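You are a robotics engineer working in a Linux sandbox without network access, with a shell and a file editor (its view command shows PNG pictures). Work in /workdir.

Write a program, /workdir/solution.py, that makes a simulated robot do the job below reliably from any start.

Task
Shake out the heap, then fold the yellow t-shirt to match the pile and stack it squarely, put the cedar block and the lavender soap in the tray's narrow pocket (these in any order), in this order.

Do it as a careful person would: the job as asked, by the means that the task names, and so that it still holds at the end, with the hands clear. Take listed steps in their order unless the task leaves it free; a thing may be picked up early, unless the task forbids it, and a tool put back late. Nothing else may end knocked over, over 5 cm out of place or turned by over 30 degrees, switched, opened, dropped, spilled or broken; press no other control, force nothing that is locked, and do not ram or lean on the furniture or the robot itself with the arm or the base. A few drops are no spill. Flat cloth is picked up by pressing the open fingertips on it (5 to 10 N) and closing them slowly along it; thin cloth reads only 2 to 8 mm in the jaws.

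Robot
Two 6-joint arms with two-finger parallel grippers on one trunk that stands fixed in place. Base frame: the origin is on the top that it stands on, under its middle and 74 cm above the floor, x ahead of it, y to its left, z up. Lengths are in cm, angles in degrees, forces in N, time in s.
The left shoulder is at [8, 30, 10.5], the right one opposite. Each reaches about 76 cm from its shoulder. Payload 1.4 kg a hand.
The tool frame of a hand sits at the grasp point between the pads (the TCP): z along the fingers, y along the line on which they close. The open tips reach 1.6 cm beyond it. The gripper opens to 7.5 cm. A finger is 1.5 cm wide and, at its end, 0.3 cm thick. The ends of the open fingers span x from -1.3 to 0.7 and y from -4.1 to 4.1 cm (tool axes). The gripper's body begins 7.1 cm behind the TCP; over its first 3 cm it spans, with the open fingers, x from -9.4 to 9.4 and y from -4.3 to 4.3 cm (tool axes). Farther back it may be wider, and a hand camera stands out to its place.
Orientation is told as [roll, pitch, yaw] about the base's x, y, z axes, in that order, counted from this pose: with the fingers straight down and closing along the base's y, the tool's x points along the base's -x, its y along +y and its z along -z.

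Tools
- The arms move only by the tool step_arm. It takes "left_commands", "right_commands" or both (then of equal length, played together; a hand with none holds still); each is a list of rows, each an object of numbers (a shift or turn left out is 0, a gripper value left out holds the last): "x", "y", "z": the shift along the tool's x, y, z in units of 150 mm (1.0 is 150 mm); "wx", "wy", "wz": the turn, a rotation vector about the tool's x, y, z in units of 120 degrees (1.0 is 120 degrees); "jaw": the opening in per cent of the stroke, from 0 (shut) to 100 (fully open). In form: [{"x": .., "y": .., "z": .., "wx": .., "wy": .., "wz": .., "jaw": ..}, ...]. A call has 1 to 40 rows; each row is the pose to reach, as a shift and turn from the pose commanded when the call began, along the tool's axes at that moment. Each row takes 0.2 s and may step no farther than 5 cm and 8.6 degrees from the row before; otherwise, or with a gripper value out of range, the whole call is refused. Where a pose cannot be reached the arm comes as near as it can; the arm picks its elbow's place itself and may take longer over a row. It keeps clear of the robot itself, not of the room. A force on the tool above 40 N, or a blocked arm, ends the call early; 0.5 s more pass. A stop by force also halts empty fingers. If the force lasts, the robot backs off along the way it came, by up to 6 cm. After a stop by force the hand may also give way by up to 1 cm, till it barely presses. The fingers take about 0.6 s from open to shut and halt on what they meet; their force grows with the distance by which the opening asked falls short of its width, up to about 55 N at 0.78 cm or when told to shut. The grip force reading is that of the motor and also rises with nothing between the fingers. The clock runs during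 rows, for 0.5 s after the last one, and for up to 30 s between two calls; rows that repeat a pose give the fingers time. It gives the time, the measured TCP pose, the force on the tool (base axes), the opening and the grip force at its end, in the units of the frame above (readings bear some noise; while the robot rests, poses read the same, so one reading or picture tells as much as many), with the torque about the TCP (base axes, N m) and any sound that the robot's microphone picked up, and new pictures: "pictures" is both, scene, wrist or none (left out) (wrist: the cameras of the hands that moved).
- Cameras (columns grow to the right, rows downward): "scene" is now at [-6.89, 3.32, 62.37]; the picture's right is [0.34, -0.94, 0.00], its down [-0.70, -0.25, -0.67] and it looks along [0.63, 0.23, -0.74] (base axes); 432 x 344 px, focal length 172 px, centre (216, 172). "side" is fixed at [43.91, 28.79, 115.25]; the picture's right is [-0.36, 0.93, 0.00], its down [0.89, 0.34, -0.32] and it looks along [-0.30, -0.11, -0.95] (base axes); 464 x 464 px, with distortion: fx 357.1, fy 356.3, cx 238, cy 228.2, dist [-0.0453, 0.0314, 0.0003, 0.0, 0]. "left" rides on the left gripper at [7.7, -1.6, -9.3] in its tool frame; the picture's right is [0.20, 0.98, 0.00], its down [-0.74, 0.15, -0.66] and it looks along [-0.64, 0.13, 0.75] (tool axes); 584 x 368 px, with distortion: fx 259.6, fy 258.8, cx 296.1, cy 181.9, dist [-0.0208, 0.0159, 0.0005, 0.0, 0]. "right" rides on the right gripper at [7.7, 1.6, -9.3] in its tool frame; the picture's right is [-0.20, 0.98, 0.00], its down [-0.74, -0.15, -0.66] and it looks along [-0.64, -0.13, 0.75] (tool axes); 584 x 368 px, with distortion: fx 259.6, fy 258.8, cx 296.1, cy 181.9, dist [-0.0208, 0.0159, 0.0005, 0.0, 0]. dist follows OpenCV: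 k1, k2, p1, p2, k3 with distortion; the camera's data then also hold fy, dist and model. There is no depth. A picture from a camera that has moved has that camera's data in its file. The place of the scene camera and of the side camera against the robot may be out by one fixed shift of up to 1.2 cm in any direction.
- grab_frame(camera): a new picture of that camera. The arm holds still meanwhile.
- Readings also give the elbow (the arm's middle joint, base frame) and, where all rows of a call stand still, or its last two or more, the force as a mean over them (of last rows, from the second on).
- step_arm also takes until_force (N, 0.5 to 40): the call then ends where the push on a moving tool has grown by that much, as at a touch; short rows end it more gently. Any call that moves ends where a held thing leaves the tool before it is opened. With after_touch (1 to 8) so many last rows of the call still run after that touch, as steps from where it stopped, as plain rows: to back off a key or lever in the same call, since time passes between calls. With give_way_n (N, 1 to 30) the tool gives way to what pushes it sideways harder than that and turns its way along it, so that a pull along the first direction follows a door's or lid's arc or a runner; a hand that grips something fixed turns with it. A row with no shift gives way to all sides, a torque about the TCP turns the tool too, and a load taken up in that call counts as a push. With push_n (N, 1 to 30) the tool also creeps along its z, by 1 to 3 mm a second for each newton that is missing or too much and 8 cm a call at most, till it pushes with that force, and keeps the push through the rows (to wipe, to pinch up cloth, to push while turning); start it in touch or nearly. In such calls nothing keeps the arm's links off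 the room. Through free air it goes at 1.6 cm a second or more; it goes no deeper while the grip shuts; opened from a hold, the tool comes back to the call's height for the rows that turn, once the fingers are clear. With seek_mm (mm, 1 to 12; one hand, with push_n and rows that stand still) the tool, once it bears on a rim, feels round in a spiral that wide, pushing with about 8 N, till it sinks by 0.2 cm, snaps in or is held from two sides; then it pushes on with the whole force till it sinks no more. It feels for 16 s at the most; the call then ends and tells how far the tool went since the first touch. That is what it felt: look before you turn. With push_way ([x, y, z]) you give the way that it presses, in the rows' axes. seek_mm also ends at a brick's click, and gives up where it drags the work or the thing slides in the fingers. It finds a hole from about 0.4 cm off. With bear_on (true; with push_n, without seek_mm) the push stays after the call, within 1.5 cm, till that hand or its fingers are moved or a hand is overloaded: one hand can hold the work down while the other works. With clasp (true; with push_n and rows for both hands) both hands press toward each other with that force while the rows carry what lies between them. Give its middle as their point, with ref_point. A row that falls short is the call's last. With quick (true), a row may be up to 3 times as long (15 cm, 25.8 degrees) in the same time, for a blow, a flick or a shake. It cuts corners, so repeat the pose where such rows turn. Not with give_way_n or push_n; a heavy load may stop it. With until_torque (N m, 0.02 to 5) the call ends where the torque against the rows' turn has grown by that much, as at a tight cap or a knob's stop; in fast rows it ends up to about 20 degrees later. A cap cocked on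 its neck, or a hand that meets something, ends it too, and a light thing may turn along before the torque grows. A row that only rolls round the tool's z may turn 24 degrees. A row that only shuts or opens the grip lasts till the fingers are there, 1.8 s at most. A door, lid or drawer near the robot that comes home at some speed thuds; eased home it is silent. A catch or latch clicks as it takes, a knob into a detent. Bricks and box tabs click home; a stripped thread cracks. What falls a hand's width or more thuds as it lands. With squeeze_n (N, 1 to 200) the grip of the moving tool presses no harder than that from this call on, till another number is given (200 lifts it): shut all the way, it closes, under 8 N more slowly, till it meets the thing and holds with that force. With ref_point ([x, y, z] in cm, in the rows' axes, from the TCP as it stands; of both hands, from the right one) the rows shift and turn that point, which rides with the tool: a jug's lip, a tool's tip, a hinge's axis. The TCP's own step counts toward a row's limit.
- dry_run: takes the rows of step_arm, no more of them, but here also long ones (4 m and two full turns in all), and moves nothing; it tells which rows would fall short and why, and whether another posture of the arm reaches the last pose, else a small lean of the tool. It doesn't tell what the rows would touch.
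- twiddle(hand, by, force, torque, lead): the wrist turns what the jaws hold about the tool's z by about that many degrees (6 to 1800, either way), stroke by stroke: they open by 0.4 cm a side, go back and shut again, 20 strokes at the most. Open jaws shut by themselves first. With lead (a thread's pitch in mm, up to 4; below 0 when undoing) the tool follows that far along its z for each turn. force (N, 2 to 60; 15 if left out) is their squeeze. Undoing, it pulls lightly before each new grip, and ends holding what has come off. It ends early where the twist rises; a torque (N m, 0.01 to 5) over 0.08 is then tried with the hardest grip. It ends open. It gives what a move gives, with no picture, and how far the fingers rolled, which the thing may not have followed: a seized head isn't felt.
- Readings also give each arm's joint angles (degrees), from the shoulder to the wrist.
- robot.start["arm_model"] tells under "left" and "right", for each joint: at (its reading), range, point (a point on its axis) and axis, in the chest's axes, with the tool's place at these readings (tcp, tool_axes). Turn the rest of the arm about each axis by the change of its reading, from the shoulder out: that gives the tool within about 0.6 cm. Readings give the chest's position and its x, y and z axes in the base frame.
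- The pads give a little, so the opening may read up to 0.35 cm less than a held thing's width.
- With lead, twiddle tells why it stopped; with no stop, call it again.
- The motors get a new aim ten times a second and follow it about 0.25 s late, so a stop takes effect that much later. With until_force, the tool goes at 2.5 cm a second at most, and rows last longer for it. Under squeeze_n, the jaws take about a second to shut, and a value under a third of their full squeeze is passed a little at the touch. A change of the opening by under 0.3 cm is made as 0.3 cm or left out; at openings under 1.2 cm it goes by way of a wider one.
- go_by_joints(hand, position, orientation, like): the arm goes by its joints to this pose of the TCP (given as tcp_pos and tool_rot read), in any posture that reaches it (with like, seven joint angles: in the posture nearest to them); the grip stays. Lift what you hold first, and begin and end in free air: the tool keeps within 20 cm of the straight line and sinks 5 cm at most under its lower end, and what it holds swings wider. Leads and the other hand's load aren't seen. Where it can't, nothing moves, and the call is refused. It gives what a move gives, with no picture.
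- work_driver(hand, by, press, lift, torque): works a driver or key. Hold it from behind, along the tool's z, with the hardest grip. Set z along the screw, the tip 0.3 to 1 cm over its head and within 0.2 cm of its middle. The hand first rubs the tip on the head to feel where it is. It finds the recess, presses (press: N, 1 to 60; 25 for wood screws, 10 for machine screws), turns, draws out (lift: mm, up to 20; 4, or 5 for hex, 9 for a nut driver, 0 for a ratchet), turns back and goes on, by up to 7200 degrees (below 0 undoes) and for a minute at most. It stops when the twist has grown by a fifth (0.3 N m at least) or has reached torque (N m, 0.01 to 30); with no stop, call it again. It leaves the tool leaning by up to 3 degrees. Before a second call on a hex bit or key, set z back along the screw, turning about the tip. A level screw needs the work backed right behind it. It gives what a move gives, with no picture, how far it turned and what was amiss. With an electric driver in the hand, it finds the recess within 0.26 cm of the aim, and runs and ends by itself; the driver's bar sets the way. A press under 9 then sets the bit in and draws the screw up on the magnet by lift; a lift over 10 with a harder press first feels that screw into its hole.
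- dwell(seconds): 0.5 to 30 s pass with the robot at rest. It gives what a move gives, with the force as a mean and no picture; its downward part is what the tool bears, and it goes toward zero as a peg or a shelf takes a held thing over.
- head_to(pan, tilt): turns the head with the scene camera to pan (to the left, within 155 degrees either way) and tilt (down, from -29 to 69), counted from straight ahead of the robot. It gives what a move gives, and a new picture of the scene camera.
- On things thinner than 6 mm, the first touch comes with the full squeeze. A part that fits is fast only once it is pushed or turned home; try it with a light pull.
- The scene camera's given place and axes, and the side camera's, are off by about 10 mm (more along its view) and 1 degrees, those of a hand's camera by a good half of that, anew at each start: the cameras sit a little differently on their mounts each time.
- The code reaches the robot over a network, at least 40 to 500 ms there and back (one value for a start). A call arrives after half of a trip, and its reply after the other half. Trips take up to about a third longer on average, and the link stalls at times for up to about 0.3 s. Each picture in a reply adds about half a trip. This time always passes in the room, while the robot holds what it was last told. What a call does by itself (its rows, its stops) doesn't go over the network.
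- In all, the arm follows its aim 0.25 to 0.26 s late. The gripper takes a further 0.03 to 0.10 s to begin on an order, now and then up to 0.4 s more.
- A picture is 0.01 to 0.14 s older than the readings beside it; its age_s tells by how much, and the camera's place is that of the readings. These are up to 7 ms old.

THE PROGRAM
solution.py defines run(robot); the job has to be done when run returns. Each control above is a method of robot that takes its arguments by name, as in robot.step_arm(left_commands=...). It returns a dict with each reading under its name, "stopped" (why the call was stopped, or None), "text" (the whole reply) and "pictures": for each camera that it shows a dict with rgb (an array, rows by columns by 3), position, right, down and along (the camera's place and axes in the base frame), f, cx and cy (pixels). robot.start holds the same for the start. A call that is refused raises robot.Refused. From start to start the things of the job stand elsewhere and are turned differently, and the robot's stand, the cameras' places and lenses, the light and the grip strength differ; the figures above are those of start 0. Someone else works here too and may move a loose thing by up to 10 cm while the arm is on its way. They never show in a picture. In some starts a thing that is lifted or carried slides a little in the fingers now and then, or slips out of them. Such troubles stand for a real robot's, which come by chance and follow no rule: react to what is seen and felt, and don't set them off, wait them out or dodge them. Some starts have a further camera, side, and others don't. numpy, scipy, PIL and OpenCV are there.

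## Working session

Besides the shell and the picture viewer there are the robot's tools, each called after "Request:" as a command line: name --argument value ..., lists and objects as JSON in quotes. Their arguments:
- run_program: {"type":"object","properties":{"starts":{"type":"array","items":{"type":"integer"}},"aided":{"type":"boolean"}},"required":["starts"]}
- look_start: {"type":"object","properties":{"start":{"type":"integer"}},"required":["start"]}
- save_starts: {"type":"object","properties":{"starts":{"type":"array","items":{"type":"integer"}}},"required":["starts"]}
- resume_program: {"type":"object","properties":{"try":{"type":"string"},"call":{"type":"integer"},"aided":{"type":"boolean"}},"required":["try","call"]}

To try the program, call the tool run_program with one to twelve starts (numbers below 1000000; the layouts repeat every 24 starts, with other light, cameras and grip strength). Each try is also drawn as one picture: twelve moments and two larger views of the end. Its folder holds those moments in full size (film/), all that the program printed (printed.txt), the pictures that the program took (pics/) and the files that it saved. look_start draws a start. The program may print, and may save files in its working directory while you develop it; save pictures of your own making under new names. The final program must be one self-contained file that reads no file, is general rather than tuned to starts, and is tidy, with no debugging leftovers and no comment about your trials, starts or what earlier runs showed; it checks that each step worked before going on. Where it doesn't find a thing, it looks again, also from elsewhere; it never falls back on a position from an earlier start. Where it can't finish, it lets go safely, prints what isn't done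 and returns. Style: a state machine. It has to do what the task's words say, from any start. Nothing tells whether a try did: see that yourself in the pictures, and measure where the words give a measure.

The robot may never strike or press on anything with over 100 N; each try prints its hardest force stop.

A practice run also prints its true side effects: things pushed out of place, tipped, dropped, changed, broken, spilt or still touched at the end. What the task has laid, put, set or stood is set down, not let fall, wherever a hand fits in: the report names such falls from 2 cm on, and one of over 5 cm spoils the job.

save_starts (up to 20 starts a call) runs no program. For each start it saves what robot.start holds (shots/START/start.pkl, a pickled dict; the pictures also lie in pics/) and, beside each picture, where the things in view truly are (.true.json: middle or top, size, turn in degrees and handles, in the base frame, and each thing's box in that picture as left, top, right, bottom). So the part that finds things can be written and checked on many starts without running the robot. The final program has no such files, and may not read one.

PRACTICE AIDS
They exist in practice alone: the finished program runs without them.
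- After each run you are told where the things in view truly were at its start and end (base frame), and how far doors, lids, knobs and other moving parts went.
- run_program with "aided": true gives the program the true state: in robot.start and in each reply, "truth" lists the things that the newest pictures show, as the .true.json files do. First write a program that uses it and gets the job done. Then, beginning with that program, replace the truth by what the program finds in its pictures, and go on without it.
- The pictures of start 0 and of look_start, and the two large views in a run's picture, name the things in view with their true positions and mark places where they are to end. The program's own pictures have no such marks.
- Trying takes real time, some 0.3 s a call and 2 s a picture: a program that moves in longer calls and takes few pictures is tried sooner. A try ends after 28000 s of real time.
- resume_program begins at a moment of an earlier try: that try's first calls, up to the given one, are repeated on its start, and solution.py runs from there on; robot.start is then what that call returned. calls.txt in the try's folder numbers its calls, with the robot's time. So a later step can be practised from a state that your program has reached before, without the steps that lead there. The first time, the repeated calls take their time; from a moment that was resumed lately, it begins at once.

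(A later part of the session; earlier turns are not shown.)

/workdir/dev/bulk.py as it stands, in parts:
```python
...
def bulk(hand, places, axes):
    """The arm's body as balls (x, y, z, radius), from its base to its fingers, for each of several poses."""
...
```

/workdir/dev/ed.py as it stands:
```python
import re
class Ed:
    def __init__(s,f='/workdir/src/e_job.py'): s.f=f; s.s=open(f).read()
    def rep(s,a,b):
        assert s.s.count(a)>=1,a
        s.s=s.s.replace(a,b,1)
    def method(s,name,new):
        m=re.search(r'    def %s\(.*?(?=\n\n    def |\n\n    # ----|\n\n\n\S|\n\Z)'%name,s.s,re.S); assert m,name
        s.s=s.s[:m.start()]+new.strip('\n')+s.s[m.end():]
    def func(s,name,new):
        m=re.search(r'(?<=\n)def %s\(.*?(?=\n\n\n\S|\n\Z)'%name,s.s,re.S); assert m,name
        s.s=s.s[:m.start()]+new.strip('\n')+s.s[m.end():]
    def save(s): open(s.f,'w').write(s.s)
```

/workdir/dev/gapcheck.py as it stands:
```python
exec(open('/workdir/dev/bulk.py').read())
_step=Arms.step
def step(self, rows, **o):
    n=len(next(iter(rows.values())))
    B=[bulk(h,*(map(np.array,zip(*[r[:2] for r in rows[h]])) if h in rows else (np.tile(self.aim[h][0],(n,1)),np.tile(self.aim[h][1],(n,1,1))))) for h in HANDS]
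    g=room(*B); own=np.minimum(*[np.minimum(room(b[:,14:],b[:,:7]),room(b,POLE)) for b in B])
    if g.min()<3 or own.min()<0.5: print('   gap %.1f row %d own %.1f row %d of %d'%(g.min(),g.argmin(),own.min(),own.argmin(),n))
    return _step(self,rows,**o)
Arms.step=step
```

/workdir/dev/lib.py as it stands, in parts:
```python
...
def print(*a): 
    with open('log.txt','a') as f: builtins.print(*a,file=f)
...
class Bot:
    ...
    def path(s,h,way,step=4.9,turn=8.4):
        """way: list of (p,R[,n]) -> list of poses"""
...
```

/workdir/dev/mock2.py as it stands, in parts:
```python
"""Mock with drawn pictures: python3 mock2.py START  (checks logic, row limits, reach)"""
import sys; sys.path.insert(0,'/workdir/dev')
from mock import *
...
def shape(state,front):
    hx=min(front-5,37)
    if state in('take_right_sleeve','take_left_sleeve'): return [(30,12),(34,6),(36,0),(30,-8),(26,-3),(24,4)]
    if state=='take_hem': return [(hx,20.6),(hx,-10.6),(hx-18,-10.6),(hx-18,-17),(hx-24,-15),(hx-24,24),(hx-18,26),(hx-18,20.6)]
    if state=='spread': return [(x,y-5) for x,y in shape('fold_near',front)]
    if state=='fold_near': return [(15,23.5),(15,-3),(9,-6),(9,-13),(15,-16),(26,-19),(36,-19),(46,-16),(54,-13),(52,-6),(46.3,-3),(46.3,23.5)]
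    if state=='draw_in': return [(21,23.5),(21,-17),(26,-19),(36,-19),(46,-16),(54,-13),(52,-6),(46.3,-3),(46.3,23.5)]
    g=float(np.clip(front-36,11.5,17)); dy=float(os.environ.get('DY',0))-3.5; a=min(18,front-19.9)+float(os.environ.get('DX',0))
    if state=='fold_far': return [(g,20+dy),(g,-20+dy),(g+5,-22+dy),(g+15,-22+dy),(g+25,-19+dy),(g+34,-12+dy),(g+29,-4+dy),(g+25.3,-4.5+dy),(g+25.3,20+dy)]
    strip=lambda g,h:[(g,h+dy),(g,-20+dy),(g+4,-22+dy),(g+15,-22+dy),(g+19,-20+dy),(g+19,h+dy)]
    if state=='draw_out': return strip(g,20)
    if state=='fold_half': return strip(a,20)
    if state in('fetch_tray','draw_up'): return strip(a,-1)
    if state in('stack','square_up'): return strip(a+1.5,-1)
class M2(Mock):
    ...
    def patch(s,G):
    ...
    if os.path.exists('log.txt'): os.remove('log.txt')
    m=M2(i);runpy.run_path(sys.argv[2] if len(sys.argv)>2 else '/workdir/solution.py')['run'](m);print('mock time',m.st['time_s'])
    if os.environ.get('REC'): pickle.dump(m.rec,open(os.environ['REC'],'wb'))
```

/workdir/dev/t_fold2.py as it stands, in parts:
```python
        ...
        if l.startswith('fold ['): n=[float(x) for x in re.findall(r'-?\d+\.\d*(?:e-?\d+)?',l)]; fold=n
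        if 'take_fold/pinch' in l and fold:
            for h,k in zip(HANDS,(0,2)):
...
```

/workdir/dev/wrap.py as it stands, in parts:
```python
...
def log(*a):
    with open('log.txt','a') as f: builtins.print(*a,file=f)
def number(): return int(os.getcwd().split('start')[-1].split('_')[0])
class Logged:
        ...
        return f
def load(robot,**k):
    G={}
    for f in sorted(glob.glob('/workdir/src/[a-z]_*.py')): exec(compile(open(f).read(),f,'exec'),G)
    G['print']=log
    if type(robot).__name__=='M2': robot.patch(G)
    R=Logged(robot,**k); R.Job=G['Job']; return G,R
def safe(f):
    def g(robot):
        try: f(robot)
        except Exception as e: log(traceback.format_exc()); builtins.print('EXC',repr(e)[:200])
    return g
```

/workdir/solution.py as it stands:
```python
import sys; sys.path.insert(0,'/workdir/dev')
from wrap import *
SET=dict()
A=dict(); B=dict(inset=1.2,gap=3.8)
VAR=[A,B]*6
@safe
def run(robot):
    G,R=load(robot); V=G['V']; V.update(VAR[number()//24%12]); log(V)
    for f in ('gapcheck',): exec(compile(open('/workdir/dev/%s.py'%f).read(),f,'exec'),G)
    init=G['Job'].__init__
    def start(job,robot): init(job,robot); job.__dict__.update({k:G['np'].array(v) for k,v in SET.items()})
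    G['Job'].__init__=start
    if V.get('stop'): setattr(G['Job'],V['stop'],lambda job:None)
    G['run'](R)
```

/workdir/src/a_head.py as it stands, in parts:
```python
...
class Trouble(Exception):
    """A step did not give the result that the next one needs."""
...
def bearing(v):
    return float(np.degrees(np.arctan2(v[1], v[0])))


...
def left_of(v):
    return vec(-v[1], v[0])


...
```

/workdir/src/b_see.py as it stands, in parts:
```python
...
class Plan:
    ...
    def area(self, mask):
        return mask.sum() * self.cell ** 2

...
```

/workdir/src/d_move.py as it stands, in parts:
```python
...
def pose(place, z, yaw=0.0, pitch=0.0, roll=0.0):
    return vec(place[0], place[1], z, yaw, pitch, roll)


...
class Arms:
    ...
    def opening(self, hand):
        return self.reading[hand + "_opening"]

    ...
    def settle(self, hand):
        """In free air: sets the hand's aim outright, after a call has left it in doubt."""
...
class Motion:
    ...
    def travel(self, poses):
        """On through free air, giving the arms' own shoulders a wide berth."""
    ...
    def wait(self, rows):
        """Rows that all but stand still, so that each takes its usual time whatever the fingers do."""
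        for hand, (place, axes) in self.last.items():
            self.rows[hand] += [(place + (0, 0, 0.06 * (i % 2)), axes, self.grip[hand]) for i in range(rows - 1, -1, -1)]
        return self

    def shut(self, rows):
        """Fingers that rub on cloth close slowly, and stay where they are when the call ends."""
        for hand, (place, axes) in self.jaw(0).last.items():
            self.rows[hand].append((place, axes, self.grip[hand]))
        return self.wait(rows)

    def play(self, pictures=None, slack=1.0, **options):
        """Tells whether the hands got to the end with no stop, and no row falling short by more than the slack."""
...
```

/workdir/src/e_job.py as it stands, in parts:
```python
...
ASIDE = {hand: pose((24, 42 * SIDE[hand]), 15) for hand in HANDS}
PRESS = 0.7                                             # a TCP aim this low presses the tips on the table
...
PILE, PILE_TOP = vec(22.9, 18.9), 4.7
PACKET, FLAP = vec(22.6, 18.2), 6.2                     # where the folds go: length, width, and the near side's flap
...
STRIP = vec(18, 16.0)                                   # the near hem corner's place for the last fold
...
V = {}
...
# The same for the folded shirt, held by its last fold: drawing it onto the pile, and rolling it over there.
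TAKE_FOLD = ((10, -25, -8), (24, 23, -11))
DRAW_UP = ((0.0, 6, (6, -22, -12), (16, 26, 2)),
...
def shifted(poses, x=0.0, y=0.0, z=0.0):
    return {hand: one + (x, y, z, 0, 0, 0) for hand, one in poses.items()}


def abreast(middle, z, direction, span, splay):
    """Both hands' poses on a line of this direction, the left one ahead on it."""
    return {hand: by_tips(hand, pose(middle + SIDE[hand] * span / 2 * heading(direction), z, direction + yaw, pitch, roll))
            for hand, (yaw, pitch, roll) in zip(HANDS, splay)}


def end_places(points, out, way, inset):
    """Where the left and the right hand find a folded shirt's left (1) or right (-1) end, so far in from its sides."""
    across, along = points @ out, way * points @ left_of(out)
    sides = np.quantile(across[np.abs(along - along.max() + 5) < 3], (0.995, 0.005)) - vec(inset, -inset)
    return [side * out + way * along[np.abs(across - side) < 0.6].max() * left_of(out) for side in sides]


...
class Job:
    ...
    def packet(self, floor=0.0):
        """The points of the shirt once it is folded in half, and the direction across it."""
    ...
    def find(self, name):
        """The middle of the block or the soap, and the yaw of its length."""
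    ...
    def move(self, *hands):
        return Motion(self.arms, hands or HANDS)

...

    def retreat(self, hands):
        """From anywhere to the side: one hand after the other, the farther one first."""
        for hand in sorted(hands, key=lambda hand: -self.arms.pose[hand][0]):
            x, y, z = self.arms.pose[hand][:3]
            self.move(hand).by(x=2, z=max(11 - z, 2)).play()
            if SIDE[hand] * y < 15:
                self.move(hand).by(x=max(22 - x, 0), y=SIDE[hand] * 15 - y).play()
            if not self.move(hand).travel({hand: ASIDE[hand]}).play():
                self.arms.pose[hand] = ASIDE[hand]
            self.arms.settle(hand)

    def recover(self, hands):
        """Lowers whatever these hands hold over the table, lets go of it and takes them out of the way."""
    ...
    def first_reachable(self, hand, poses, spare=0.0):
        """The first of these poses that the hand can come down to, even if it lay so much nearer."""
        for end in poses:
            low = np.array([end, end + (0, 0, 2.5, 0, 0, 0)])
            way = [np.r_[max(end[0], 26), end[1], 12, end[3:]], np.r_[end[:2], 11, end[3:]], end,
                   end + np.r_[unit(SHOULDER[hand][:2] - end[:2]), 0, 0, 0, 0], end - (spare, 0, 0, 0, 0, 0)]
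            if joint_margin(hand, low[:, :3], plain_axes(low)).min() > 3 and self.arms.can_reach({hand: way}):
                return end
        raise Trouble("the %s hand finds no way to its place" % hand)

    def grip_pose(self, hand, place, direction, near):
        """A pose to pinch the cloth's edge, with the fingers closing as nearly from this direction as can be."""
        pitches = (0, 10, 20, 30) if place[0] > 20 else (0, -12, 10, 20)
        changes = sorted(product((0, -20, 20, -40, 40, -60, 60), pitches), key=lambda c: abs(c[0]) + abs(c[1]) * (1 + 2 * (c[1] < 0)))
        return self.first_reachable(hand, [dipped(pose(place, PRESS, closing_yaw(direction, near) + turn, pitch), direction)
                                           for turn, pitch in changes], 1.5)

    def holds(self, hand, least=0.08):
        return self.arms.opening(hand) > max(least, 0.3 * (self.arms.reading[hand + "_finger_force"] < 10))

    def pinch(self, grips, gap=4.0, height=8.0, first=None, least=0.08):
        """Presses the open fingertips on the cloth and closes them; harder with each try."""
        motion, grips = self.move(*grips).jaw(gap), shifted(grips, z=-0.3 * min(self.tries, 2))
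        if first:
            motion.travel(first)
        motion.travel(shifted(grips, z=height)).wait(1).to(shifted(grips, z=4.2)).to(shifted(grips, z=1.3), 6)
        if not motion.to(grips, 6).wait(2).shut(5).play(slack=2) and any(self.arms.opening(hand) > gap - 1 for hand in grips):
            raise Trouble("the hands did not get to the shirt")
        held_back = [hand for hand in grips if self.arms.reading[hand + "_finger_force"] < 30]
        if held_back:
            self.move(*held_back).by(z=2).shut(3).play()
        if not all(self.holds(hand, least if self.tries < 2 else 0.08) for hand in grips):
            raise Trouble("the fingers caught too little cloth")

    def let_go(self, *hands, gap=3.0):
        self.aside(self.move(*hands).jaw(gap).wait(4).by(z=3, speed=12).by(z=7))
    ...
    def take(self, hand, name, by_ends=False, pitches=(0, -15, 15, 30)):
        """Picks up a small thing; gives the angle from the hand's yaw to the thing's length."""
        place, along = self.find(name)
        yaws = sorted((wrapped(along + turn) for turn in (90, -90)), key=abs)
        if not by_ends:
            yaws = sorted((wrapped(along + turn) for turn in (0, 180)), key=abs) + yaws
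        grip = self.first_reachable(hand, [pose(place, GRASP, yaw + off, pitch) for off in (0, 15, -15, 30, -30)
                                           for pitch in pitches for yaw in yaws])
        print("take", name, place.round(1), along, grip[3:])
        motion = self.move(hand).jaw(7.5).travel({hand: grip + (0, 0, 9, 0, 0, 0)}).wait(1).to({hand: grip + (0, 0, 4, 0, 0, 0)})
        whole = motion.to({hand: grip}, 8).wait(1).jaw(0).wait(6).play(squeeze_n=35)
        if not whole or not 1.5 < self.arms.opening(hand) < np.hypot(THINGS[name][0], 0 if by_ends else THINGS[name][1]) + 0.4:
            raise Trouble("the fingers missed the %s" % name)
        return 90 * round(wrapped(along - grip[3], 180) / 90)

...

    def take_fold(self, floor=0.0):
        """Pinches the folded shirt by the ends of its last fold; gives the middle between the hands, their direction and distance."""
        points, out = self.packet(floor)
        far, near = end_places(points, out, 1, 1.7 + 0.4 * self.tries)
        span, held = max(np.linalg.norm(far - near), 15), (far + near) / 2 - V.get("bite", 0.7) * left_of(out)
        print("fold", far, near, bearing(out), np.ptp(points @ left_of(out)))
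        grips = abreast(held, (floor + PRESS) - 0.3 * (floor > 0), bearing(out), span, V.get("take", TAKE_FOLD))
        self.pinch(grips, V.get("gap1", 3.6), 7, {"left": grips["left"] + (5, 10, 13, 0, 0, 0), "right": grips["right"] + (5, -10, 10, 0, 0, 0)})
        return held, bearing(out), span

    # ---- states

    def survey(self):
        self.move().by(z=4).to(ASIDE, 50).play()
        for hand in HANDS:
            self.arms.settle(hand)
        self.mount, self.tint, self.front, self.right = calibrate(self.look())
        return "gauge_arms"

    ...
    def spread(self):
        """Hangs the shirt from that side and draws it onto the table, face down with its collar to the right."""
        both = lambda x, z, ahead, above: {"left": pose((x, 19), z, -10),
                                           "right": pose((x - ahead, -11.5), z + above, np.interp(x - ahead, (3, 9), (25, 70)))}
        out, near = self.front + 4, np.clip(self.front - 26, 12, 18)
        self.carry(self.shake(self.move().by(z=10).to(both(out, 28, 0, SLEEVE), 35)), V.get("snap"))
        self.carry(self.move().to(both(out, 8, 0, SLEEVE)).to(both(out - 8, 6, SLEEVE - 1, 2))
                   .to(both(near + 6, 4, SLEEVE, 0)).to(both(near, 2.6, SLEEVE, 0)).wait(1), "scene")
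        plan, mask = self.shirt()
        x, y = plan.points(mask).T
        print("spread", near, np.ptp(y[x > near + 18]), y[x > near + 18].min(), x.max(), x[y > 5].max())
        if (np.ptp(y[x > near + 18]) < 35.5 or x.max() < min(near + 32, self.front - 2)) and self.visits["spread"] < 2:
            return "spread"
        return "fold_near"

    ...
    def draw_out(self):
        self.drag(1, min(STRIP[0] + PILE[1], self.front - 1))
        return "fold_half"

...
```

```bash
cd /workdir/dev; cat > /tmp/e2.py <<'EOF'
import sys,re; sys.path.insert(0,'/workdir/dev')
from ed import Ed
e=Ed()
e.method('retreat','''
    def retreat(self, hands):
        """From anywhere to the side: up together, then one hand after the other, the farther one first."""
        self.move(*hands).by(z=max(11 - min(self.arms.pose[hand][2] for hand in hands), 1)).play()
        for hand in sorted(hands, key=lambda hand: -self.arms.pose[hand][0]):
            x, y = self.arms.pose[hand][:2] * (1, SIDE[hand])
            if y < 25:
                self.move(hand).by(x=max(22 - x, 1) * (y < 15), y=SIDE[hand] * max(15 - y, 10 * (x > 24))).play()
            if not self.move(hand).travel({hand: ASIDE[hand]}).play():
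                self.arms.pose[hand] = ASIDE[hand]
            self.arms.settle(hand)
''')
e.rep('''        pitches = (0, 10, 20, 30) if place[0] > 20''','''        self.move(hand).jaw(5).wait(4).play()
        pitches = (0, 10, 20, 30) if place[0] > 20''')
e.rep('''        """The first of these poses that the hand can come down to, even if it lay so much nearer."""''',
      '''        """The first of these poses that the hand, as wide open as it is, can come down to, even if it lay so much nearer."""''')
e.rep('''        place, along = self.find(name)
        yaws''','''        self.move(hand).jaw(7.5).wait(4).play(squeeze_n=200)
        place, along = self.find(name)
        yaws''')
e.rep('self.move(hand).jaw(7.5).travel({hand: grip + (0, 0, 9','self.move(hand).travel({hand: grip + (0, 0, 9')
e.method('pinch','''
    def pinch(self, grips, gap=4.0, height=8.0, first=None, least=0.08):
        """Presses the open fingertips on the cloth and closes them. Backs out again unless they catch enough of it."""
        motion, grips = self.move(*grips).jaw(gap), shifted(grips, z=(0, -0.3, 0.4, -0.6)[self.tries % 4])
        if first:
            motion.travel(first)
        motion.travel(shifted(grips, z=height)).wait(1).to(shifted(grips, z=4.2)).to(shifted(grips, z=1.3), 6)
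        motion.to(grips, 6).wait(2).shut(5).play(slack=2)
        held_back = [hand for hand in grips if self.arms.reading[hand + "_finger_force"] < 30]
        if held_back and all(self.arms.opening(hand) < gap - 1 for hand in grips):
            self.move(*held_back).by(z=2).shut(3).play()
        if not all(self.holds(hand, least if self.tries < 2 else 0.08) and self.arms.opening(hand) < gap - 1 for hand in grips):
            self.move(*grips).jaw(gap).wait(4).by(z=3, speed=12).to(shifted(grips, z=height)).to(first or {}).play(slack=3)
            raise Trouble("the fingers caught too little cloth")
''')
e.rep('TAKE_FOLD = ((10, -25, -8), (24, 23, -11))','TAKE_FOLD = ((20, -18, -13), (25, 26, -14))')
e.method('take_fold','''
    def take_fold(self, floor=0.0):
        """Pinches all layers at the ends of the last fold; gives the middle between the hands, their direction and distance."""
        points, out = self.packet(floor)
        far, near = end_places(points, out, 1.7)
        span, held = max(np.linalg.norm(far - near), 15), (far + near) / 2 - (V.get("bite", 1.1) + 0.25 * min(self.tries, 2)) * left_of(out)
        print("fold", far, near, bearing(out), np.ptp(points @ left_of(out)))  #dbg
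        grips = abreast(held, (floor + PRESS) - 0.3 * (floor > 0), bearing(out), span, V.get("take", TAKE_FOLD))
        self.pinch(grips, V.get("gap1", 4.1), 7, {"left": grips["left"] + (5, 10, 13, 0, 0, 0), "right": grips["right"] + (5, -10, 10, 0, 0, 0)}, 0.3)
        return held, bearing(out), span
''')
e.func('end_places','''
def end_places(points, out, inset):
    """Where the left and the right hand find a folded shirt's left end, so far in from its sides."""
    across, along = points @ out, points @ left_of(out)
    sides = np.quantile(across[np.abs(along - along.max() + 5) < 3], (0.995, 0.005)) - vec(inset, -inset)
    return [side * out + along[np.abs(across - side) < 0.6].max() * left_of(out) for side in sides]
''')
e.rep('''        for hand in HANDS:
            across = sides(hem - 5, hem).mean() + SIDE[hand] * max(np.ptp(sides(hem - 5, hem)) / 2 - 1.5, 7.5)
''','''        far, near = sides(hem - 4, hem) + 0.3 * min(self.tries, 2) * vec(-1, 1)
        for hand, across in zip(HANDS, (np.clip(near + 16.5, far - 1.5, far - 1.1), near + 1.5)):
''')
e.rep('min(STRIP[0] + PILE[1], self.front - 1)','min(STRIP[0] + PILE[1], self.front - 2.2)')
e.rep('''        print("spread", near, np.ptp(y[x > near + 18]), y[x > near + 18].min(), x.max(), x[y > 5].max())
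        if (np.ptp(y[x > near + 18]) < 35.5 or x.max() < min(near + 32, self.front - 2)) and self.visits["spread"] < 2:
            return "spread"
        return "fold_near"''','''        print("spread", near, np.ptp(y[x > near + 10]), x.max(), plan.area(mask))  #dbg
        flat = plan.area(mask) > 650 and np.ptp(y[x > near + 10]) > 34.5 and x.max() > min(near + 32, self.front - 2)
        return "fold_near" if flat or self.visits["spread"] >= 3 else "spread"''')
e.s=re.sub(r'(?m)^( +print\("(?:tray|take|errors|tip|corner|drag|far|half|mid|near|back|laid)".*\))$',r'\1  #dbg',e.s)
e.save()
EOF
python3 /tmp/e2.py; cat > build.py <<'EOF'
"""build.py dev|final -> /workdir/solution.py"""
import sys,glob,re
src=''.join(open(f).read() for f in sorted(glob.glob('/workdir/src/[a-z]_*.py')))
if sys.argv[1]=='final':
    src=re.sub(r'(?m)^.*#dbg\n','',src); assert not re.search(r'\bV\b',src)
else:
    w=open('/workdir/dev/wrap.py').read(); w=w[:w.index('def load')]+w[w.index('def safe'):]
    src+='\n'+w+open('/workdir/dev/bulk.py').read()+open('/workdir/dev/gapcheck.py').read().split('\n',1)[1]+open('/workdir/dev/variants.py').read()+'''
_run=run; print=log
@safe
def run(robot):
    globals().setdefault('V',{}).update(VAR[number()//24%len(VAR)]); log(V)
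    if type(robot).__name__=='M2': robot.patch(globals())
    R=Logged(robot); R.Job=Job
    if V.get('stop'): setattr(Job,V['stop'],lambda job:None)
    _run(R)
'''
open(sys.argv[2] if len(sys.argv)>2 else '/workdir/solution.py','w').write(src)
EOF
cat > variants.py <<'EOF'
VAR=[dict(), dict(bite=1.4,gap1=4.6)]
EOF
python3 build.py dev; cd ..; for f in 51.5 36.9; do FRONT=$f REC=/workdir/out/rec/x$f.pkl python3 dev/mock2.py 0 ; grep "^[a-z_]*: \|gap\|Not done\|Trace\|Error" /tmp/mock_start0/log.txt; done; cat dev/probe_sol.py
```

```text
mock time 311.0
   gap 44.4 row 10 own -0.9 row 8 of 16
   gap 44.4 row 0 own 0.1 row 0 of 10
   gap 24.9 row 4 own -1.7 row 4 of 6
   gap 24.8 row 7 own -1.7 row 1 of 13
   gap 5.0 row 0 own 0.4 row 4 of 7
mock time 307.4
   gap 44.4 row 10 own -0.9 row 8 of 16
   gap 44.4 row 0 own -0.4 row 1 of 9
   gap 23.6 row 5 own -1.3 row 5 of 7
   gap 23.5 row 7 own -1.3 row 1 of 13
"""as solution.py: dry-runs the recorded mock paths in /workdir/out/rec/*.pkl"""
import sys; sys.path.insert(0,'/workdir/dev')
from wrap import *
import pickle
from scipy.spatial.transform import Rotation as Rot
@safe
def run(robot):
    G,R=load(robot,side=False); job=G['Job'](robot); job.survey(); A=job.arms; H=G['HANDS']
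    files=sorted(glob.glob('/workdir/out/rec/*.pkl'))[number()//24%4::4]
    for f in files:
        rec=pickle.load(open(f,'rb')); P=np.array([[r[1][k][0] for k in(0,1)] for r in rec]); Q=np.array([[r[1][k][1] for k in(0,1)] for r in rec])
        home=np.flatnonzero(np.abs(P-[(24,42,15),(24,-42,15)]).max((1,2))<0.2)
        segs=[]
        for a,b in zip(home,home[1:]):
            run=np.r_[0,np.cumsum(np.linalg.norm(np.diff(P[a:b+1],axis=0),axis=2).max(1))]; n=int(run[-1]//230)+1
            cuts=a+np.searchsorted(run,np.linspace(0,run[-1],n+1)); cuts[-1]=b; segs+=[(max(c-1,a),d) for c,d in zip(cuts,cuts[1:])]
        for a,b in segs:
            if b-a<4: continue
            F=np.c_[P.reshape(len(P),-1),15*Q.reshape(len(Q),-1)]; idx=list(range(a,b+1))
            while len(idx)>41:
                X=F[idx]; d=X[2:]-X[:-2]; e=X[1:-1]-X[:-2]; t=np.clip((e*d).sum(1)/((d*d).sum(1)+1e-9),0,1)
                idx.pop(1+int(np.linalg.norm(e-t[:,None]*d,axis=1).argmin()))
            idx=idx[1:]
            try: t=robot.dry_run(**{h+'_commands':[G['row_between'](A.aim[h],(P[i,k],Q[i,k])) for i in idx] for k,h in enumerate(H)})['text']
            except robot.Refused as e: log(f[-14:],rec[a+3][0],'refused',str(e)[:100]); continue
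            if 'fall short' in t:
                import re
                for l in t.split('\n'):
                    m=re.search(r'(left|right).*?row (\d+)',l)
                    if m:
                        i=idx[int(m[2])-1]; k=H.index(m[1]); log(f[-14:],rec[i][0],P[i,k].round(1),Rot.from_matrix(Q[i,k]@G['DOWN']).as_euler('ZYX',degrees=True).round()*(1,-1,1),l[:230].replace('hand would fall short','').replace('the arm would meet',''))
    log('done')
```

```bash
cd /workdir/dev; cat > /tmp/e3.py <<'EOF'
import sys,re; sys.path.insert(0,'/workdir/dev')
from ed import Ed
e=Ed()
e.rep('line, again = PACKET[1] - edge, self.visits["fold_far"] > 1','line, again = PACKET[1] - edge, self.visits["fold_far"] - self.tries > 1')
e.rep('if not grips or self.visits["fold_far"] > 4:','if not grips or self.visits["fold_far"] - self.tries > 4:')
e.save()
EOF
python3 /tmp/e3.py; sed -i 's/a=min(18,front-19.9)/a=min(18,front-21.1)/' mock2.py; python3 build.py dev; cd ..; rm -f out/rec/*; for f in 51.5 36.9; do FRONT=$f REC=/workdir/out/rec/x$f.pkl python3 dev/mock2.py 0; done;  DX=-0.8 DY=-1 FRONT=36.9 REC=/workdir/out/rec/y.pkl python3 dev/mock2.py 0; cp dev/probe_sol.py solution.py
```

```text
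mock time 311.0
mock time 307.2
mock time 307.8
```

Request:
run_program --starts '[0,24,48]' --aided true

```text
start 0: the program ran to its end; ended at 11 s after 27 calls; force stops 0; side effects: none; picture: runs/043_start0/film.png
truly, at the start (base frame, cm): yellow t-shirt middle [27.8, 14.9, 3.2], its own corners (two of the hem, then the upper outer ends) [[35.7, 15.4, 0.1], [28.5, 14.5, 0.1], [22.8, 24.7, 0.1], [33.3, 7.2, 0.1]], the middle of its top edge [19.4, 17.1, 0.5], 20% lying open; cedar block middle [36.3, -16.6, 1.0], turned 81.0 degrees; tray's narrow pocket top [16.3, 63.0, 0.4], turned 90.0 degrees; lavender soap middle [28.9, -13.7, 1.0], turned 62.0 degrees; folded t-shirt middle [33.9, 63.2, 3.6], turned 91.0 degrees; folded t-shirt middle [33.1, 63.1, 1.5], turned 89.0 degrees; drawer tray middle [30.5, 63.0, 1.3], turned 90.0 degrees
truly, at the end (base frame, cm): yellow t-shirt middle [27.8, 14.9, 3.2], its own corners (two of the hem, then the upper outer ends) [[35.7, 15.4, 0.1], [28.5, 14.5, 0.1], [22.8, 24.7, 0.1], [33.3, 7.2, 0.1]], the middle of its top edge [19.4, 17.1, 0.5], 20% lying open; cedar block middle [36.3, -16.6, 1.0], turned 81.0 degrees; tray's narrow pocket top [16.3, 63.0, 0.4], turned 90.0 degrees; lavender soap middle [28.9, -13.7, 1.0], turned 62.0 degrees; folded t-shirt middle [33.9, 63.2, 3.6], turned 91.0 degrees; drawer tray middle [30.5, 63.0, 1.3], turned 90.0 degrees; folded t-shirt middle [33.1, 63.1, 1.5], turned 89.0 degrees

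start 24: the program ran to its end; ended at 17 s after 28 calls; force stops 0; side effects: none; picture: runs/043_start24/film.png
truly, at the start (base frame, cm): yellow t-shirt middle [27.8, 14.9, 3.2], its own corners (two of the hem, then the upper outer ends) [[35.7, 15.4, 0.1], [28.5, 14.5, 0.1], [22.8, 24.7, 0.1], [33.3, 7.2, 0.1]], the middle of its top edge [19.4, 17.1, 0.5], 20% lying open; cedar block middle [36.3, -16.6, 1.0], turned 81.0 degrees; tray's narrow pocket top [16.3, 63.0, 0.4], turned 90.0 degrees; lavender soap middle [28.9, -13.7, 1.0], turned 62.0 degrees; folded t-shirt middle [33.9, 63.2, 3.6], turned 91.0 degrees; folded t-shirt middle [33.1, 63.1, 1.5], turned 89.0 degrees; drawer tray middle [30.5, 63.0, 1.3], turned 90.0 degrees
truly, at the end (base frame, cm): yellow t-shirt middle [27.8, 14.9, 3.2], its own corners (two of the hem, then the upper outer ends) [[35.7, 15.4, 0.1], [28.5, 14.5, 0.1], [22.8, 24.7, 0.1], [33.3, 7.2, 0.1]], the middle of its top edge [19.4, 17.1, 0.5], 20% lying open; cedar block middle [36.3, -16.6, 1.0], turned 81.0 degrees; tray's narrow pocket top [16.3, 63.0, 0.4], turned 90.0 degrees; lavender soap middle [28.9, -13.7, 1.0], turned 62.0 degrees; folded t-shirt middle [33.9, 63.2, 3.6], turned 91.0 degrees; drawer tray middle [30.5, 63.0, 1.3], turned 90.0 degrees; folded t-shirt middle [33.1, 63.1, 1.5], turned 89.0 degrees

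start 48: the program ran to its end; ended at 18 s after 28 calls; force stops 0; side effects: none; picture: runs/043_start48/film.png
truly, at the start (base frame, cm): yellow t-shirt middle [27.8, 14.9, 3.2], its own corners (two of the hem, then the upper outer ends) [[35.7, 15.4, 0.1], [28.5, 14.5, 0.1], [22.8, 24.7, 0.1], [33.3, 7.2, 0.1]], the middle of its top edge [19.4, 17.1, 0.5], 20% lying open; cedar block middle [36.3, -16.6, 1.0], turned 81.0 degrees; tray's narrow pocket top [16.3, 63.0, 0.4], turned 90.0 degrees; lavender soap middle [28.9, -13.7, 1.0], turned 62.0 degrees; folded t-shirt middle [33.9, 63.2, 3.6], turned 91.0 degrees; folded t-shirt middle [33.1, 63.1, 1.5], turned 89.0 degrees; drawer tray middle [30.5, 63.0, 1.3], turned 90.0 degrees
truly, at the end (base frame, cm): yellow t-shirt middle [27.8, 14.9, 3.2], its own corners (two of the hem, then the upper outer ends) [[35.7, 15.4, 0.1], [28.5, 14.5, 0.1], [22.8, 24.7, 0.1], [33.3, 7.2, 0.1]], the middle of its top edge [19.4, 17.1, 0.5], 20% lying open; cedar block middle [36.3, -16.6, 1.0], turned 81.0 degrees; tray's narrow pocket top [16.3, 63.0, 0.4], turned 90.0 degrees; lavender soap middle [28.9, -13.7, 1.0], turned 62.0 degrees; folded t-shirt middle [33.9, 63.2, 3.6], turned 91.0 degrees; drawer tray middle [30.5, 63.0, 1.3], turned 90.0 degrees; folded t-shirt middle [33.1, 63.1, 1.5], turned 89.0 degrees
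```

```bash
cd /workdir; cat runs/043_start*/log.txt | grep -v "^\[" | cut -c1-260
```

```text
done
done
done
```

```bash
cd /workdir/dev; python3 build.py dev; grep -n "open(" ../solution.py
```

```text
1282:    with open('log.txt','a') as f: builtins.print(*a,file=f)
```

Request:
run_program --starts '[386,388,392,396,399,401,427,418,421,422,424,426]' --aided true

```text
start 386: the program ran to its end; ended at 234 s after 150 calls; force stops 0; side effects: none; picture: runs/044_start386/film.png
truly, at the start (base frame, cm): yellow t-shirt middle [13.9, 5.1, 3.2], its own corners (two of the hem, then the upper outer ends) [[21.8, 5.5, 0.1], [14.6, 4.7, 0.1], [9.0, 15.0, 0.1], [19.3, -2.7, 0.1]], the middle of its top edge [5.5, 7.4, 0.5], 20% lying open; cedar block middle [23.2, -14.5, 1.0], turned 89.0 degrees; tray's narrow pocket top [1.3, 63.0, 0.4], turned 90.0 degrees; lavender soap middle [13.6, -18.6, 1.0], turned 63.0 degrees; folded t-shirt middle [18.9, 63.2, 3.6], turned 91.0 degrees; folded t-shirt middle [18.1, 63.1, 1.5], turned 89.0 degrees; drawer tray middle [15.5, 63.0, 1.3], turned 90.0 degrees
truly, at the end (base frame, cm): yellow t-shirt middle [13.9, 5.1, 3.2], its own corners (two of the hem, then the upper outer ends) [[21.8, 5.5, 0.1], [14.6, 4.7, 0.1], [9.0, 15.0, 0.1], [19.3, -2.7, 0.1]], the middle of its top edge [5.5, 7.4, 0.5], 20% lying open; cedar block middle [0.3, 67.1, 1.5], turned 90.0 degrees; tray's narrow pocket top [1.3, 63.0, 0.4], turned 90.0 degrees; lavender soap middle [13.6, -18.6, 1.0], turned 63.0 degrees

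start 388: the program ran to its end; ended at 383 s after 167 calls; force stops 0; side effects: none; picture: runs/044_start388/film.png
truly, at the start (base frame, cm): yellow t-shirt middle [24.5, 0.6, 3.2], its own corners (two of the hem, then the upper outer ends) [[31.5, 4.3, 0.1], [25.3, 0.6, 0.1], [15.9, 7.5, 0.1], [32.7, -4.1, 0.1]], the middle of its top edge [16.0, -0.8, 0.5], 21% lying open; cedar block middle [32.2, -18.3, 1.0], turned 82.0 degrees; tray's narrow pocket top [9.9, 58.2, 0.4], turned 90.0 degrees; lavender soap middle [24.0, -23.9, 1.0], turned 102.0 degrees; folded t-shirt middle [27.5, 58.3, 3.6], turned 90.0 degrees; folded t-shirt middle [26.7, 58.2, 1.5], turned 89.0 degrees; drawer tray middle [24.1, 58.1, 1.3], turned 90.0 degrees
truly, at the end (base frame, cm): yellow t-shirt middle [30.4, 57.7, 5.6], its own corners (two of the hem, then the upper outer ends) [[21.0, 54.3, 5.8], [23.4, 67.4, 5.4], [27.0, 53.6, 5.5], [25.7, 61.0, 6.1]], the middle of its top edge [18.2, 58.6, 4.8], 30% lying open; cedar block middle [9.7, 62.3, 1.5], turned 87.0 degrees; tray's narrow pocket top [10.3, 58.4, 0.4], turned 88.0 degrees; lavender soap middle [9.2, 54.7, 1.5], turned -92.0 degrees

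start 392: the program ran to its end; ended at 374 s after 165 calls; force stops 0; side effects: none; picture: runs/044_start392/film.png
truly, at the start (base frame, cm): yellow t-shirt middle [35.0, -0.3, 3.2], its own corners (two of the hem, then the upper outer ends) [[43.0, -0.5, 0.1], [35.7, -0.7, 0.1], [31.0, 10.0, 0.1], [39.8, -8.4, 0.1]], the middle of its top edge [26.9, 2.7, 0.5], 20% lying open; cedar block middle [36.6, -24.4, 1.0], turned 73.0 degrees; tray's narrow pocket top [13.3, 53.0, 0.4], turned 90.0 degrees; lavender soap middle [28.6, -26.4, 1.0], turned 76.0 degrees; folded t-shirt middle [30.9, 53.3, 3.6], turned 91.0 degrees; folded t-shirt middle [30.1, 53.1, 1.5], turned 89.0 degrees; drawer tray middle [27.5, 53.1, 1.3], turned 90.0 degrees
truly, at the end (base frame, cm): yellow t-shirt middle [33.9, 53.4, 6.0], its own corners (two of the hem, then the upper outer ends) [[28.7, 51.8, 5.2], [26.0, 61.4, 5.5], [32.1, 49.1, 5.8], [26.6, 58.5, 6.5]], the middle of its top edge [22.1, 54.9, 4.8], 28% lying open; cedar block middle [14.6, 57.4, 1.5], turned 88.0 degrees; tray's narrow pocket top [14.8, 53.5, 0.4], turned 89.0 degrees; lavender soap middle [14.1, 49.7, 1.5], turned 90.0 degrees

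start 396: the program ran to its end; ended at 361 s after 162 calls; force stops 0; side effects: none; picture: runs/044_start396/film.png
truly, at the start (base frame, cm): yellow t-shirt middle [28.9, -11.4, 3.2], its own corners (two of the hem, then the upper outer ends) [[36.4, -13.8, 0.1], [29.4, -11.9, 0.1], [27.9, -0.4, 0.1], [31.2, -20.5, 0.1]], the middle of its top edge [21.9, -6.2, 0.5], 20% lying open; cedar block middle [39.6, -33.1, 1.0], turned 76.0 degrees; tray's narrow pocket top [15.8, 44.0, 0.4], turned 89.0 degrees; lavender soap middle [28.3, -35.6, 1.0], turned 84.0 degrees; folded t-shirt middle [33.3, 44.0, 3.6], turned 90.0 degrees; folded t-shirt middle [32.6, 43.9, 1.5], turned 88.0 degrees; drawer tray middle [30.0, 43.8, 1.3], turned 89.0 degrees
truly, at the end (base frame, cm): yellow t-shirt middle [36.6, 43.1, 6.0], its own corners (two of the hem, then the upper outer ends) [[28.2, 41.6, 5.8], [29.9, 51.7, 5.4], [33.0, 39.0, 5.7], [31.0, 47.0, 6.3]], the middle of its top edge [24.6, 44.0, 4.8], 28% lying open; cedar block middle [17.3, 52.3, 1.5], turned 87.0 degrees; tray's narrow pocket top [17.0, 44.1, 0.4], turned 88.0 degrees; lavender soap middle [16.7, 44.9, 1.5], turned 88.0 degrees

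start 399: the program ran to its end; ended at 410 s after 167 calls; force stops 0; side effects: none; picture: runs/044_start399/film.png
truly, at the start (base frame, cm): yellow t-shirt middle [22.7, 6.5, 3.2], its own corners (two of the hem, then the upper outer ends) [[30.5, 8.0, 0.1], [23.4, 6.3, 0.1], [16.5, 15.7, 0.1], [29.2, -0.4, 0.1]], the middle of its top edge [14.1, 7.7, 0.5], 20% lying open; cedar block middle [32.8, -21.9, 1.0], turned 98.0 degrees; tray's narrow pocket top [10.1, 57.9, 0.4], turned 91.0 degrees; lavender soap middle [21.1, -23.1, 1.0], turned 94.0 degrees; folded t-shirt middle [27.7, 58.3, 3.6], turned 91.0 degrees; folded t-shirt middle [26.9, 58.1, 1.5], turned 90.0 degrees; drawer tray middle [24.3, 58.0, 1.3], turned 91.0 degrees
truly, at the end (base frame, cm): yellow t-shirt middle [32.6, 59.6, 6.0], its own corners (two of the hem, then the upper outer ends) [[23.0, 60.7, 4.9], [26.6, 68.8, 4.4], [29.2, 55.9, 5.6], [29.3, 64.2, 5.8]], the middle of its top edge [21.9, 63.9, 4.8], 26% lying open; cedar block middle [12.1, 63.2, 1.5], turned -94.0 degrees; tray's narrow pocket top [11.9, 59.3, 0.4], turned 86.0 degrees; lavender soap middle [11.3, 55.6, 1.5], turned -95.0 degrees

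start 401: the program ran to its end; ended at 471 s after 225 calls; force stops 0; side effects: none; picture: runs/044_start401/film.png
truly, at the start (base frame, cm): yellow t-shirt middle [25.6, 12.6, 3.2], its own corners (two of the hem, then the upper outer ends) [[32.9, 15.8, 0.1], [26.4, 12.5, 0.1], [17.6, 20.2, 0.1], [33.4, 7.3, 0.1]], the middle of its top edge [17.0, 11.9, 0.5], 20% lying open; cedar block middle [37.2, -17.1, 1.0], turned 110.0 degrees; tray's narrow pocket top [13.0, 64.5, 0.4], turned 88.0 degrees; lavender soap middle [29.3, -15.1, 1.0], turned 108.0 degrees; folded t-shirt middle [30.6, 64.0, 3.6], turned 88.0 degrees; folded t-shirt middle [29.9, 64.0, 1.5], turned 87.0 degrees; drawer tray middle [27.2, 63.9, 1.3], turned 88.0 degrees
truly, at the end (base frame, cm): yellow t-shirt middle [34.1, 64.7, 6.0], its own corners (two of the hem, then the upper outer ends) [[26.1, 65.2, 5.5], [28.5, 72.1, 5.4], [29.6, 62.7, 6.5], [30.1, 71.0, 6.3]], the middle of its top edge [22.6, 68.6, 4.8], 28% lying open; cedar block middle [14.7, 68.9, 1.5], turned -94.0 degrees; tray's narrow pocket top [14.6, 65.3, 0.4], turned 86.0 degrees; lavender soap middle [14.1, 61.4, 1.5], turned -94.0 degrees

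start 427: the program ran to its end; ended at 409 s after 187 calls; force stops 0; side effects: none; picture: runs/044_start427/film.png
truly, at the start (base frame, cm): yellow t-shirt middle [18.6, 9.1, 3.2], its own corners (two of the hem, then the upper outer ends) [[26.3, 11.1, 0.1], [19.3, 8.9, 0.1], [11.8, 17.8, 0.1], [25.5, 2.7, 0.1]], the middle of its top edge [9.9, 9.7, 0.5], 21% lying open; cedar block middle [22.8, -15.7, 1.0], turned 73.0 degrees; tray's narrow pocket top [1.3, 63.0, 0.4], turned 90.0 degrees; lavender soap middle [14.6, -17.6, 1.0], turned 84.0 degrees; folded t-shirt middle [18.9, 63.2, 3.6], turned 91.0 degrees; folded t-shirt middle [18.1, 63.1, 1.5], turned 89.0 degrees; drawer tray middle [15.5, 63.0, 1.3], turned 90.0 degrees
truly, at the end (base frame, cm): yellow t-shirt middle [23.0, 63.9, 6.1], its own corners (two of the hem, then the upper outer ends) [[13.6, 60.7, 5.1], [17.9, 71.8, 5.4], [19.1, 63.3, 5.8], [15.4, 65.8, 5.1]], the middle of its top edge [11.3, 67.0, 4.8], 27% lying open; cedar block middle [2.5, 69.0, 1.5], turned 86.0 degrees; tray's narrow pocket top [2.8, 64.9, 0.4], turned 87.0 degrees; lavender soap middle [2.4, 61.4, 1.5], turned -95.0 degrees

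start 418: the program ran to its end; ended at 406 s after 176 calls; force stops 0; side effects: none; picture: runs/044_start418/film.png
truly, at the start (base frame, cm): yellow t-shirt middle [21.2, 0.7, 3.2], its own corners (two of the hem, then the upper outer ends) [[28.8, 3.2, 0.1], [22.0, 0.5, 0.1], [14.0, 9.0, 0.1], [28.5, -5.3, 0.1]], the middle of its top edge [12.6, 0.8, 0.5], 21% lying open; cedar block middle [33.4, -19.1, 1.0], turned 82.0 degrees; tray's narrow pocket top [11.3, 58.0, 0.4], turned 90.0 degrees; lavender soap middle [21.2, -22.2, 1.0], turned 114.0 degrees; folded t-shirt middle [28.9, 58.2, 3.6], turned 91.0 degrees; folded t-shirt middle [28.1, 58.1, 1.5], turned 89.0 degrees; drawer tray middle [25.5, 58.0, 1.3], turned 90.0 degrees
truly, at the end (base frame, cm): yellow t-shirt middle [33.2, 58.1, 5.7], its own corners (two of the hem, then the upper outer ends) [[26.1, 57.6, 5.1], [28.6, 66.3, 5.3], [29.0, 53.7, 5.8], [27.7, 62.2, 6.4]], the middle of its top edge [20.3, 59.9, 4.8], 28% lying open; cedar block middle [13.5, 63.1, 1.5], turned 86.0 degrees; tray's narrow pocket top [13.4, 59.3, 0.4], turned 88.0 degrees; lavender soap middle [13.1, 55.4, 1.5], turned -92.0 degrees

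start 421: the program ran to its end; ended at 458 s after 178 calls; force stops 0; side effects: none; picture: runs/044_start421/film.png
truly, at the start (base frame, cm): yellow t-shirt middle [30.5, -0.4, 3.2], its own corners (two of the hem, then the upper outer ends) [[37.9, 2.6, 0.1], [31.3, -0.5, 0.1], [22.6, 7.4, 0.1], [38.2, -5.9, 0.1]], the middle of its top edge [21.9, -1.0, 0.5], 21% lying open; cedar block middle [37.9, -25.5, 1.0], turned 116.0 degrees; tray's narrow pocket top [16.3, 53.0, 0.4], turned 90.0 degrees; lavender soap middle [28.1, -23.2, 1.0], turned 97.0 degrees; folded t-shirt middle [33.9, 53.2, 3.6], turned 91.0 degrees; folded t-shirt middle [33.1, 53.1, 1.5], turned 89.0 degrees; drawer tray middle [30.5, 53.0, 1.3], turned 90.0 degrees
truly, at the end (base frame, cm): yellow t-shirt middle [37.8, 52.5, 6.1], its own corners (two of the hem, then the upper outer ends) [[29.7, 51.0, 5.8], [34.7, 63.8, 2.3], [35.6, 50.2, 5.2], [31.9, 58.5, 5.7]], the middle of its top edge [25.4, 54.7, 4.8], 29% lying open; cedar block middle [17.2, 56.8, 1.5], turned -90.0 degrees; tray's narrow pocket top [17.6, 53.3, 0.4], turned 89.0 degrees; lavender soap middle [17.2, 49.2, 1.5], turned -92.0 degrees

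start 422: the program ran to its end; ended at 496 s after 204 calls; force stops 0; side effects: none; picture: runs/044_start422/film.png
truly, at the start (base frame, cm): yellow t-shirt middle [30.9, -0.4, 3.2], its own corners (two of the hem, then the upper outer ends) [[38.8, -1.1, 0.1], [31.5, -0.8, 0.1], [27.4, 10.1, 0.1], [35.2, -8.8, 0.1]], the middle of its top edge [22.9, 3.1, 0.5], 21% lying open; cedar block middle [36.5, -26.5, 1.0], turned 94.0 degrees; tray's narrow pocket top [12.5, 54.1, 0.4], turned 89.0 degrees; lavender soap middle [26.8, -27.1, 1.0], turned 84.0 degrees; folded t-shirt middle [30.1, 54.1, 3.6], turned 90.0 degrees; folded t-shirt middle [29.3, 54.0, 1.5], turned 88.0 degrees; drawer tray middle [26.7, 53.9, 1.3], turned 89.0 degrees
truly, at the end (base frame, cm): yellow t-shirt middle [31.7, 53.6, 5.8], its own corners (two of the hem, then the upper outer ends) [[25.7, 44.8, 3.6], [31.0, 65.1, 5.2], [28.0, 47.7, 5.9], [25.9, 57.8, 6.2]], the middle of its top edge [18.3, 52.4, 2.4], 30% lying open; cedar block middle [12.7, 58.4, 1.5], turned -91.0 degrees; tray's narrow pocket top [13.3, 54.2, 0.4], turned 89.0 degrees; lavender soap middle [12.3, 51.0, 1.5], turned 88.0 degrees

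start 424: the program ran to its end; ended at 396 s after 179 calls; force stops 0; side effects: none; picture: runs/044_start424/film.png
truly, at the start (base frame, cm): yellow t-shirt middle [21.7, 0.8, 3.2], its own corners (two of the hem, then the upper outer ends) [[29.5, 2.2, 0.1], [22.4, 0.6, 0.1], [15.7, 10.1, 0.1], [28.1, -6.2, 0.1]], the middle of its top edge [13.1, 2.1, 0.5], 21% lying open; cedar block middle [31.0, -21.0, 1.0], turned 110.0 degrees; tray's narrow pocket top [8.0, 59.8, 0.4], turned 86.0 degrees; lavender soap middle [22.6, -23.2, 1.0], turned 105.0 degrees; folded t-shirt middle [25.5, 58.9, 3.6], turned 87.0 degrees; folded t-shirt middle [24.8, 59.1, 1.5], turned 86.0 degrees; drawer tray middle [22.2, 58.9, 1.3], turned 86.0 degrees
truly, at the end (base frame, cm): yellow t-shirt middle [29.1, 59.1, 6.2], its own corners (two of the hem, then the upper outer ends) [[21.1, 60.0, 5.8], [23.0, 67.0, 5.8], [26.6, 56.8, 7.1], [25.7, 64.6, 6.6]], the middle of its top edge [17.9, 62.4, 4.8], 26% lying open; cedar block middle [8.8, 64.6, 1.5], turned -98.0 degrees; tray's narrow pocket top [9.0, 60.7, 0.4], turned 84.0 degrees; lavender soap middle [8.0, 56.8, 1.5], turned -96.0 degrees

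start 426: the program ran to its end; ended at 397 s after 179 calls; force stops 0; side effects: none; picture: runs/044_start426/film.png
truly, at the start (base frame, cm): yellow t-shirt middle [20.5, 2.6, 3.2], its own corners (two of the hem, then the upper outer ends) [[27.8, 5.8, 0.1], [21.3, 2.5, 0.1], [12.5, 10.2, 0.1], [28.3, -2.7, 0.1]], the middle of its top edge [11.9, 1.9, 0.5], 21% lying open; cedar block middle [32.0, -19.9, 1.0], turned 88.0 degrees; tray's narrow pocket top [11.4, 58.5, 0.4], turned 90.0 degrees; lavender soap middle [22.3, -21.9, 1.0], turned 82.0 degrees; folded t-shirt middle [29.0, 58.9, 3.6], turned 91.0 degrees; folded t-shirt middle [28.2, 58.7, 1.5], turned 90.0 degrees; drawer tray middle [25.6, 58.6, 1.3], turned 90.0 degrees
truly, at the end (base frame, cm): yellow t-shirt middle [31.3, 58.4, 6.0], its own corners (two of the hem, then the upper outer ends) [[24.5, 57.8, 5.3], [25.8, 66.6, 5.3], [28.4, 53.8, 5.9], [23.9, 62.4, 5.7]], the middle of its top edge [18.3, 60.1, 4.8], 29% lying open; cedar block middle [11.8, 62.7, 1.5], turned 88.0 degrees; tray's narrow pocket top [12.2, 59.1, 0.4], turned 88.0 degrees; lavender soap middle [11.4, 55.1, 1.5], turned 90.0 degrees
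```

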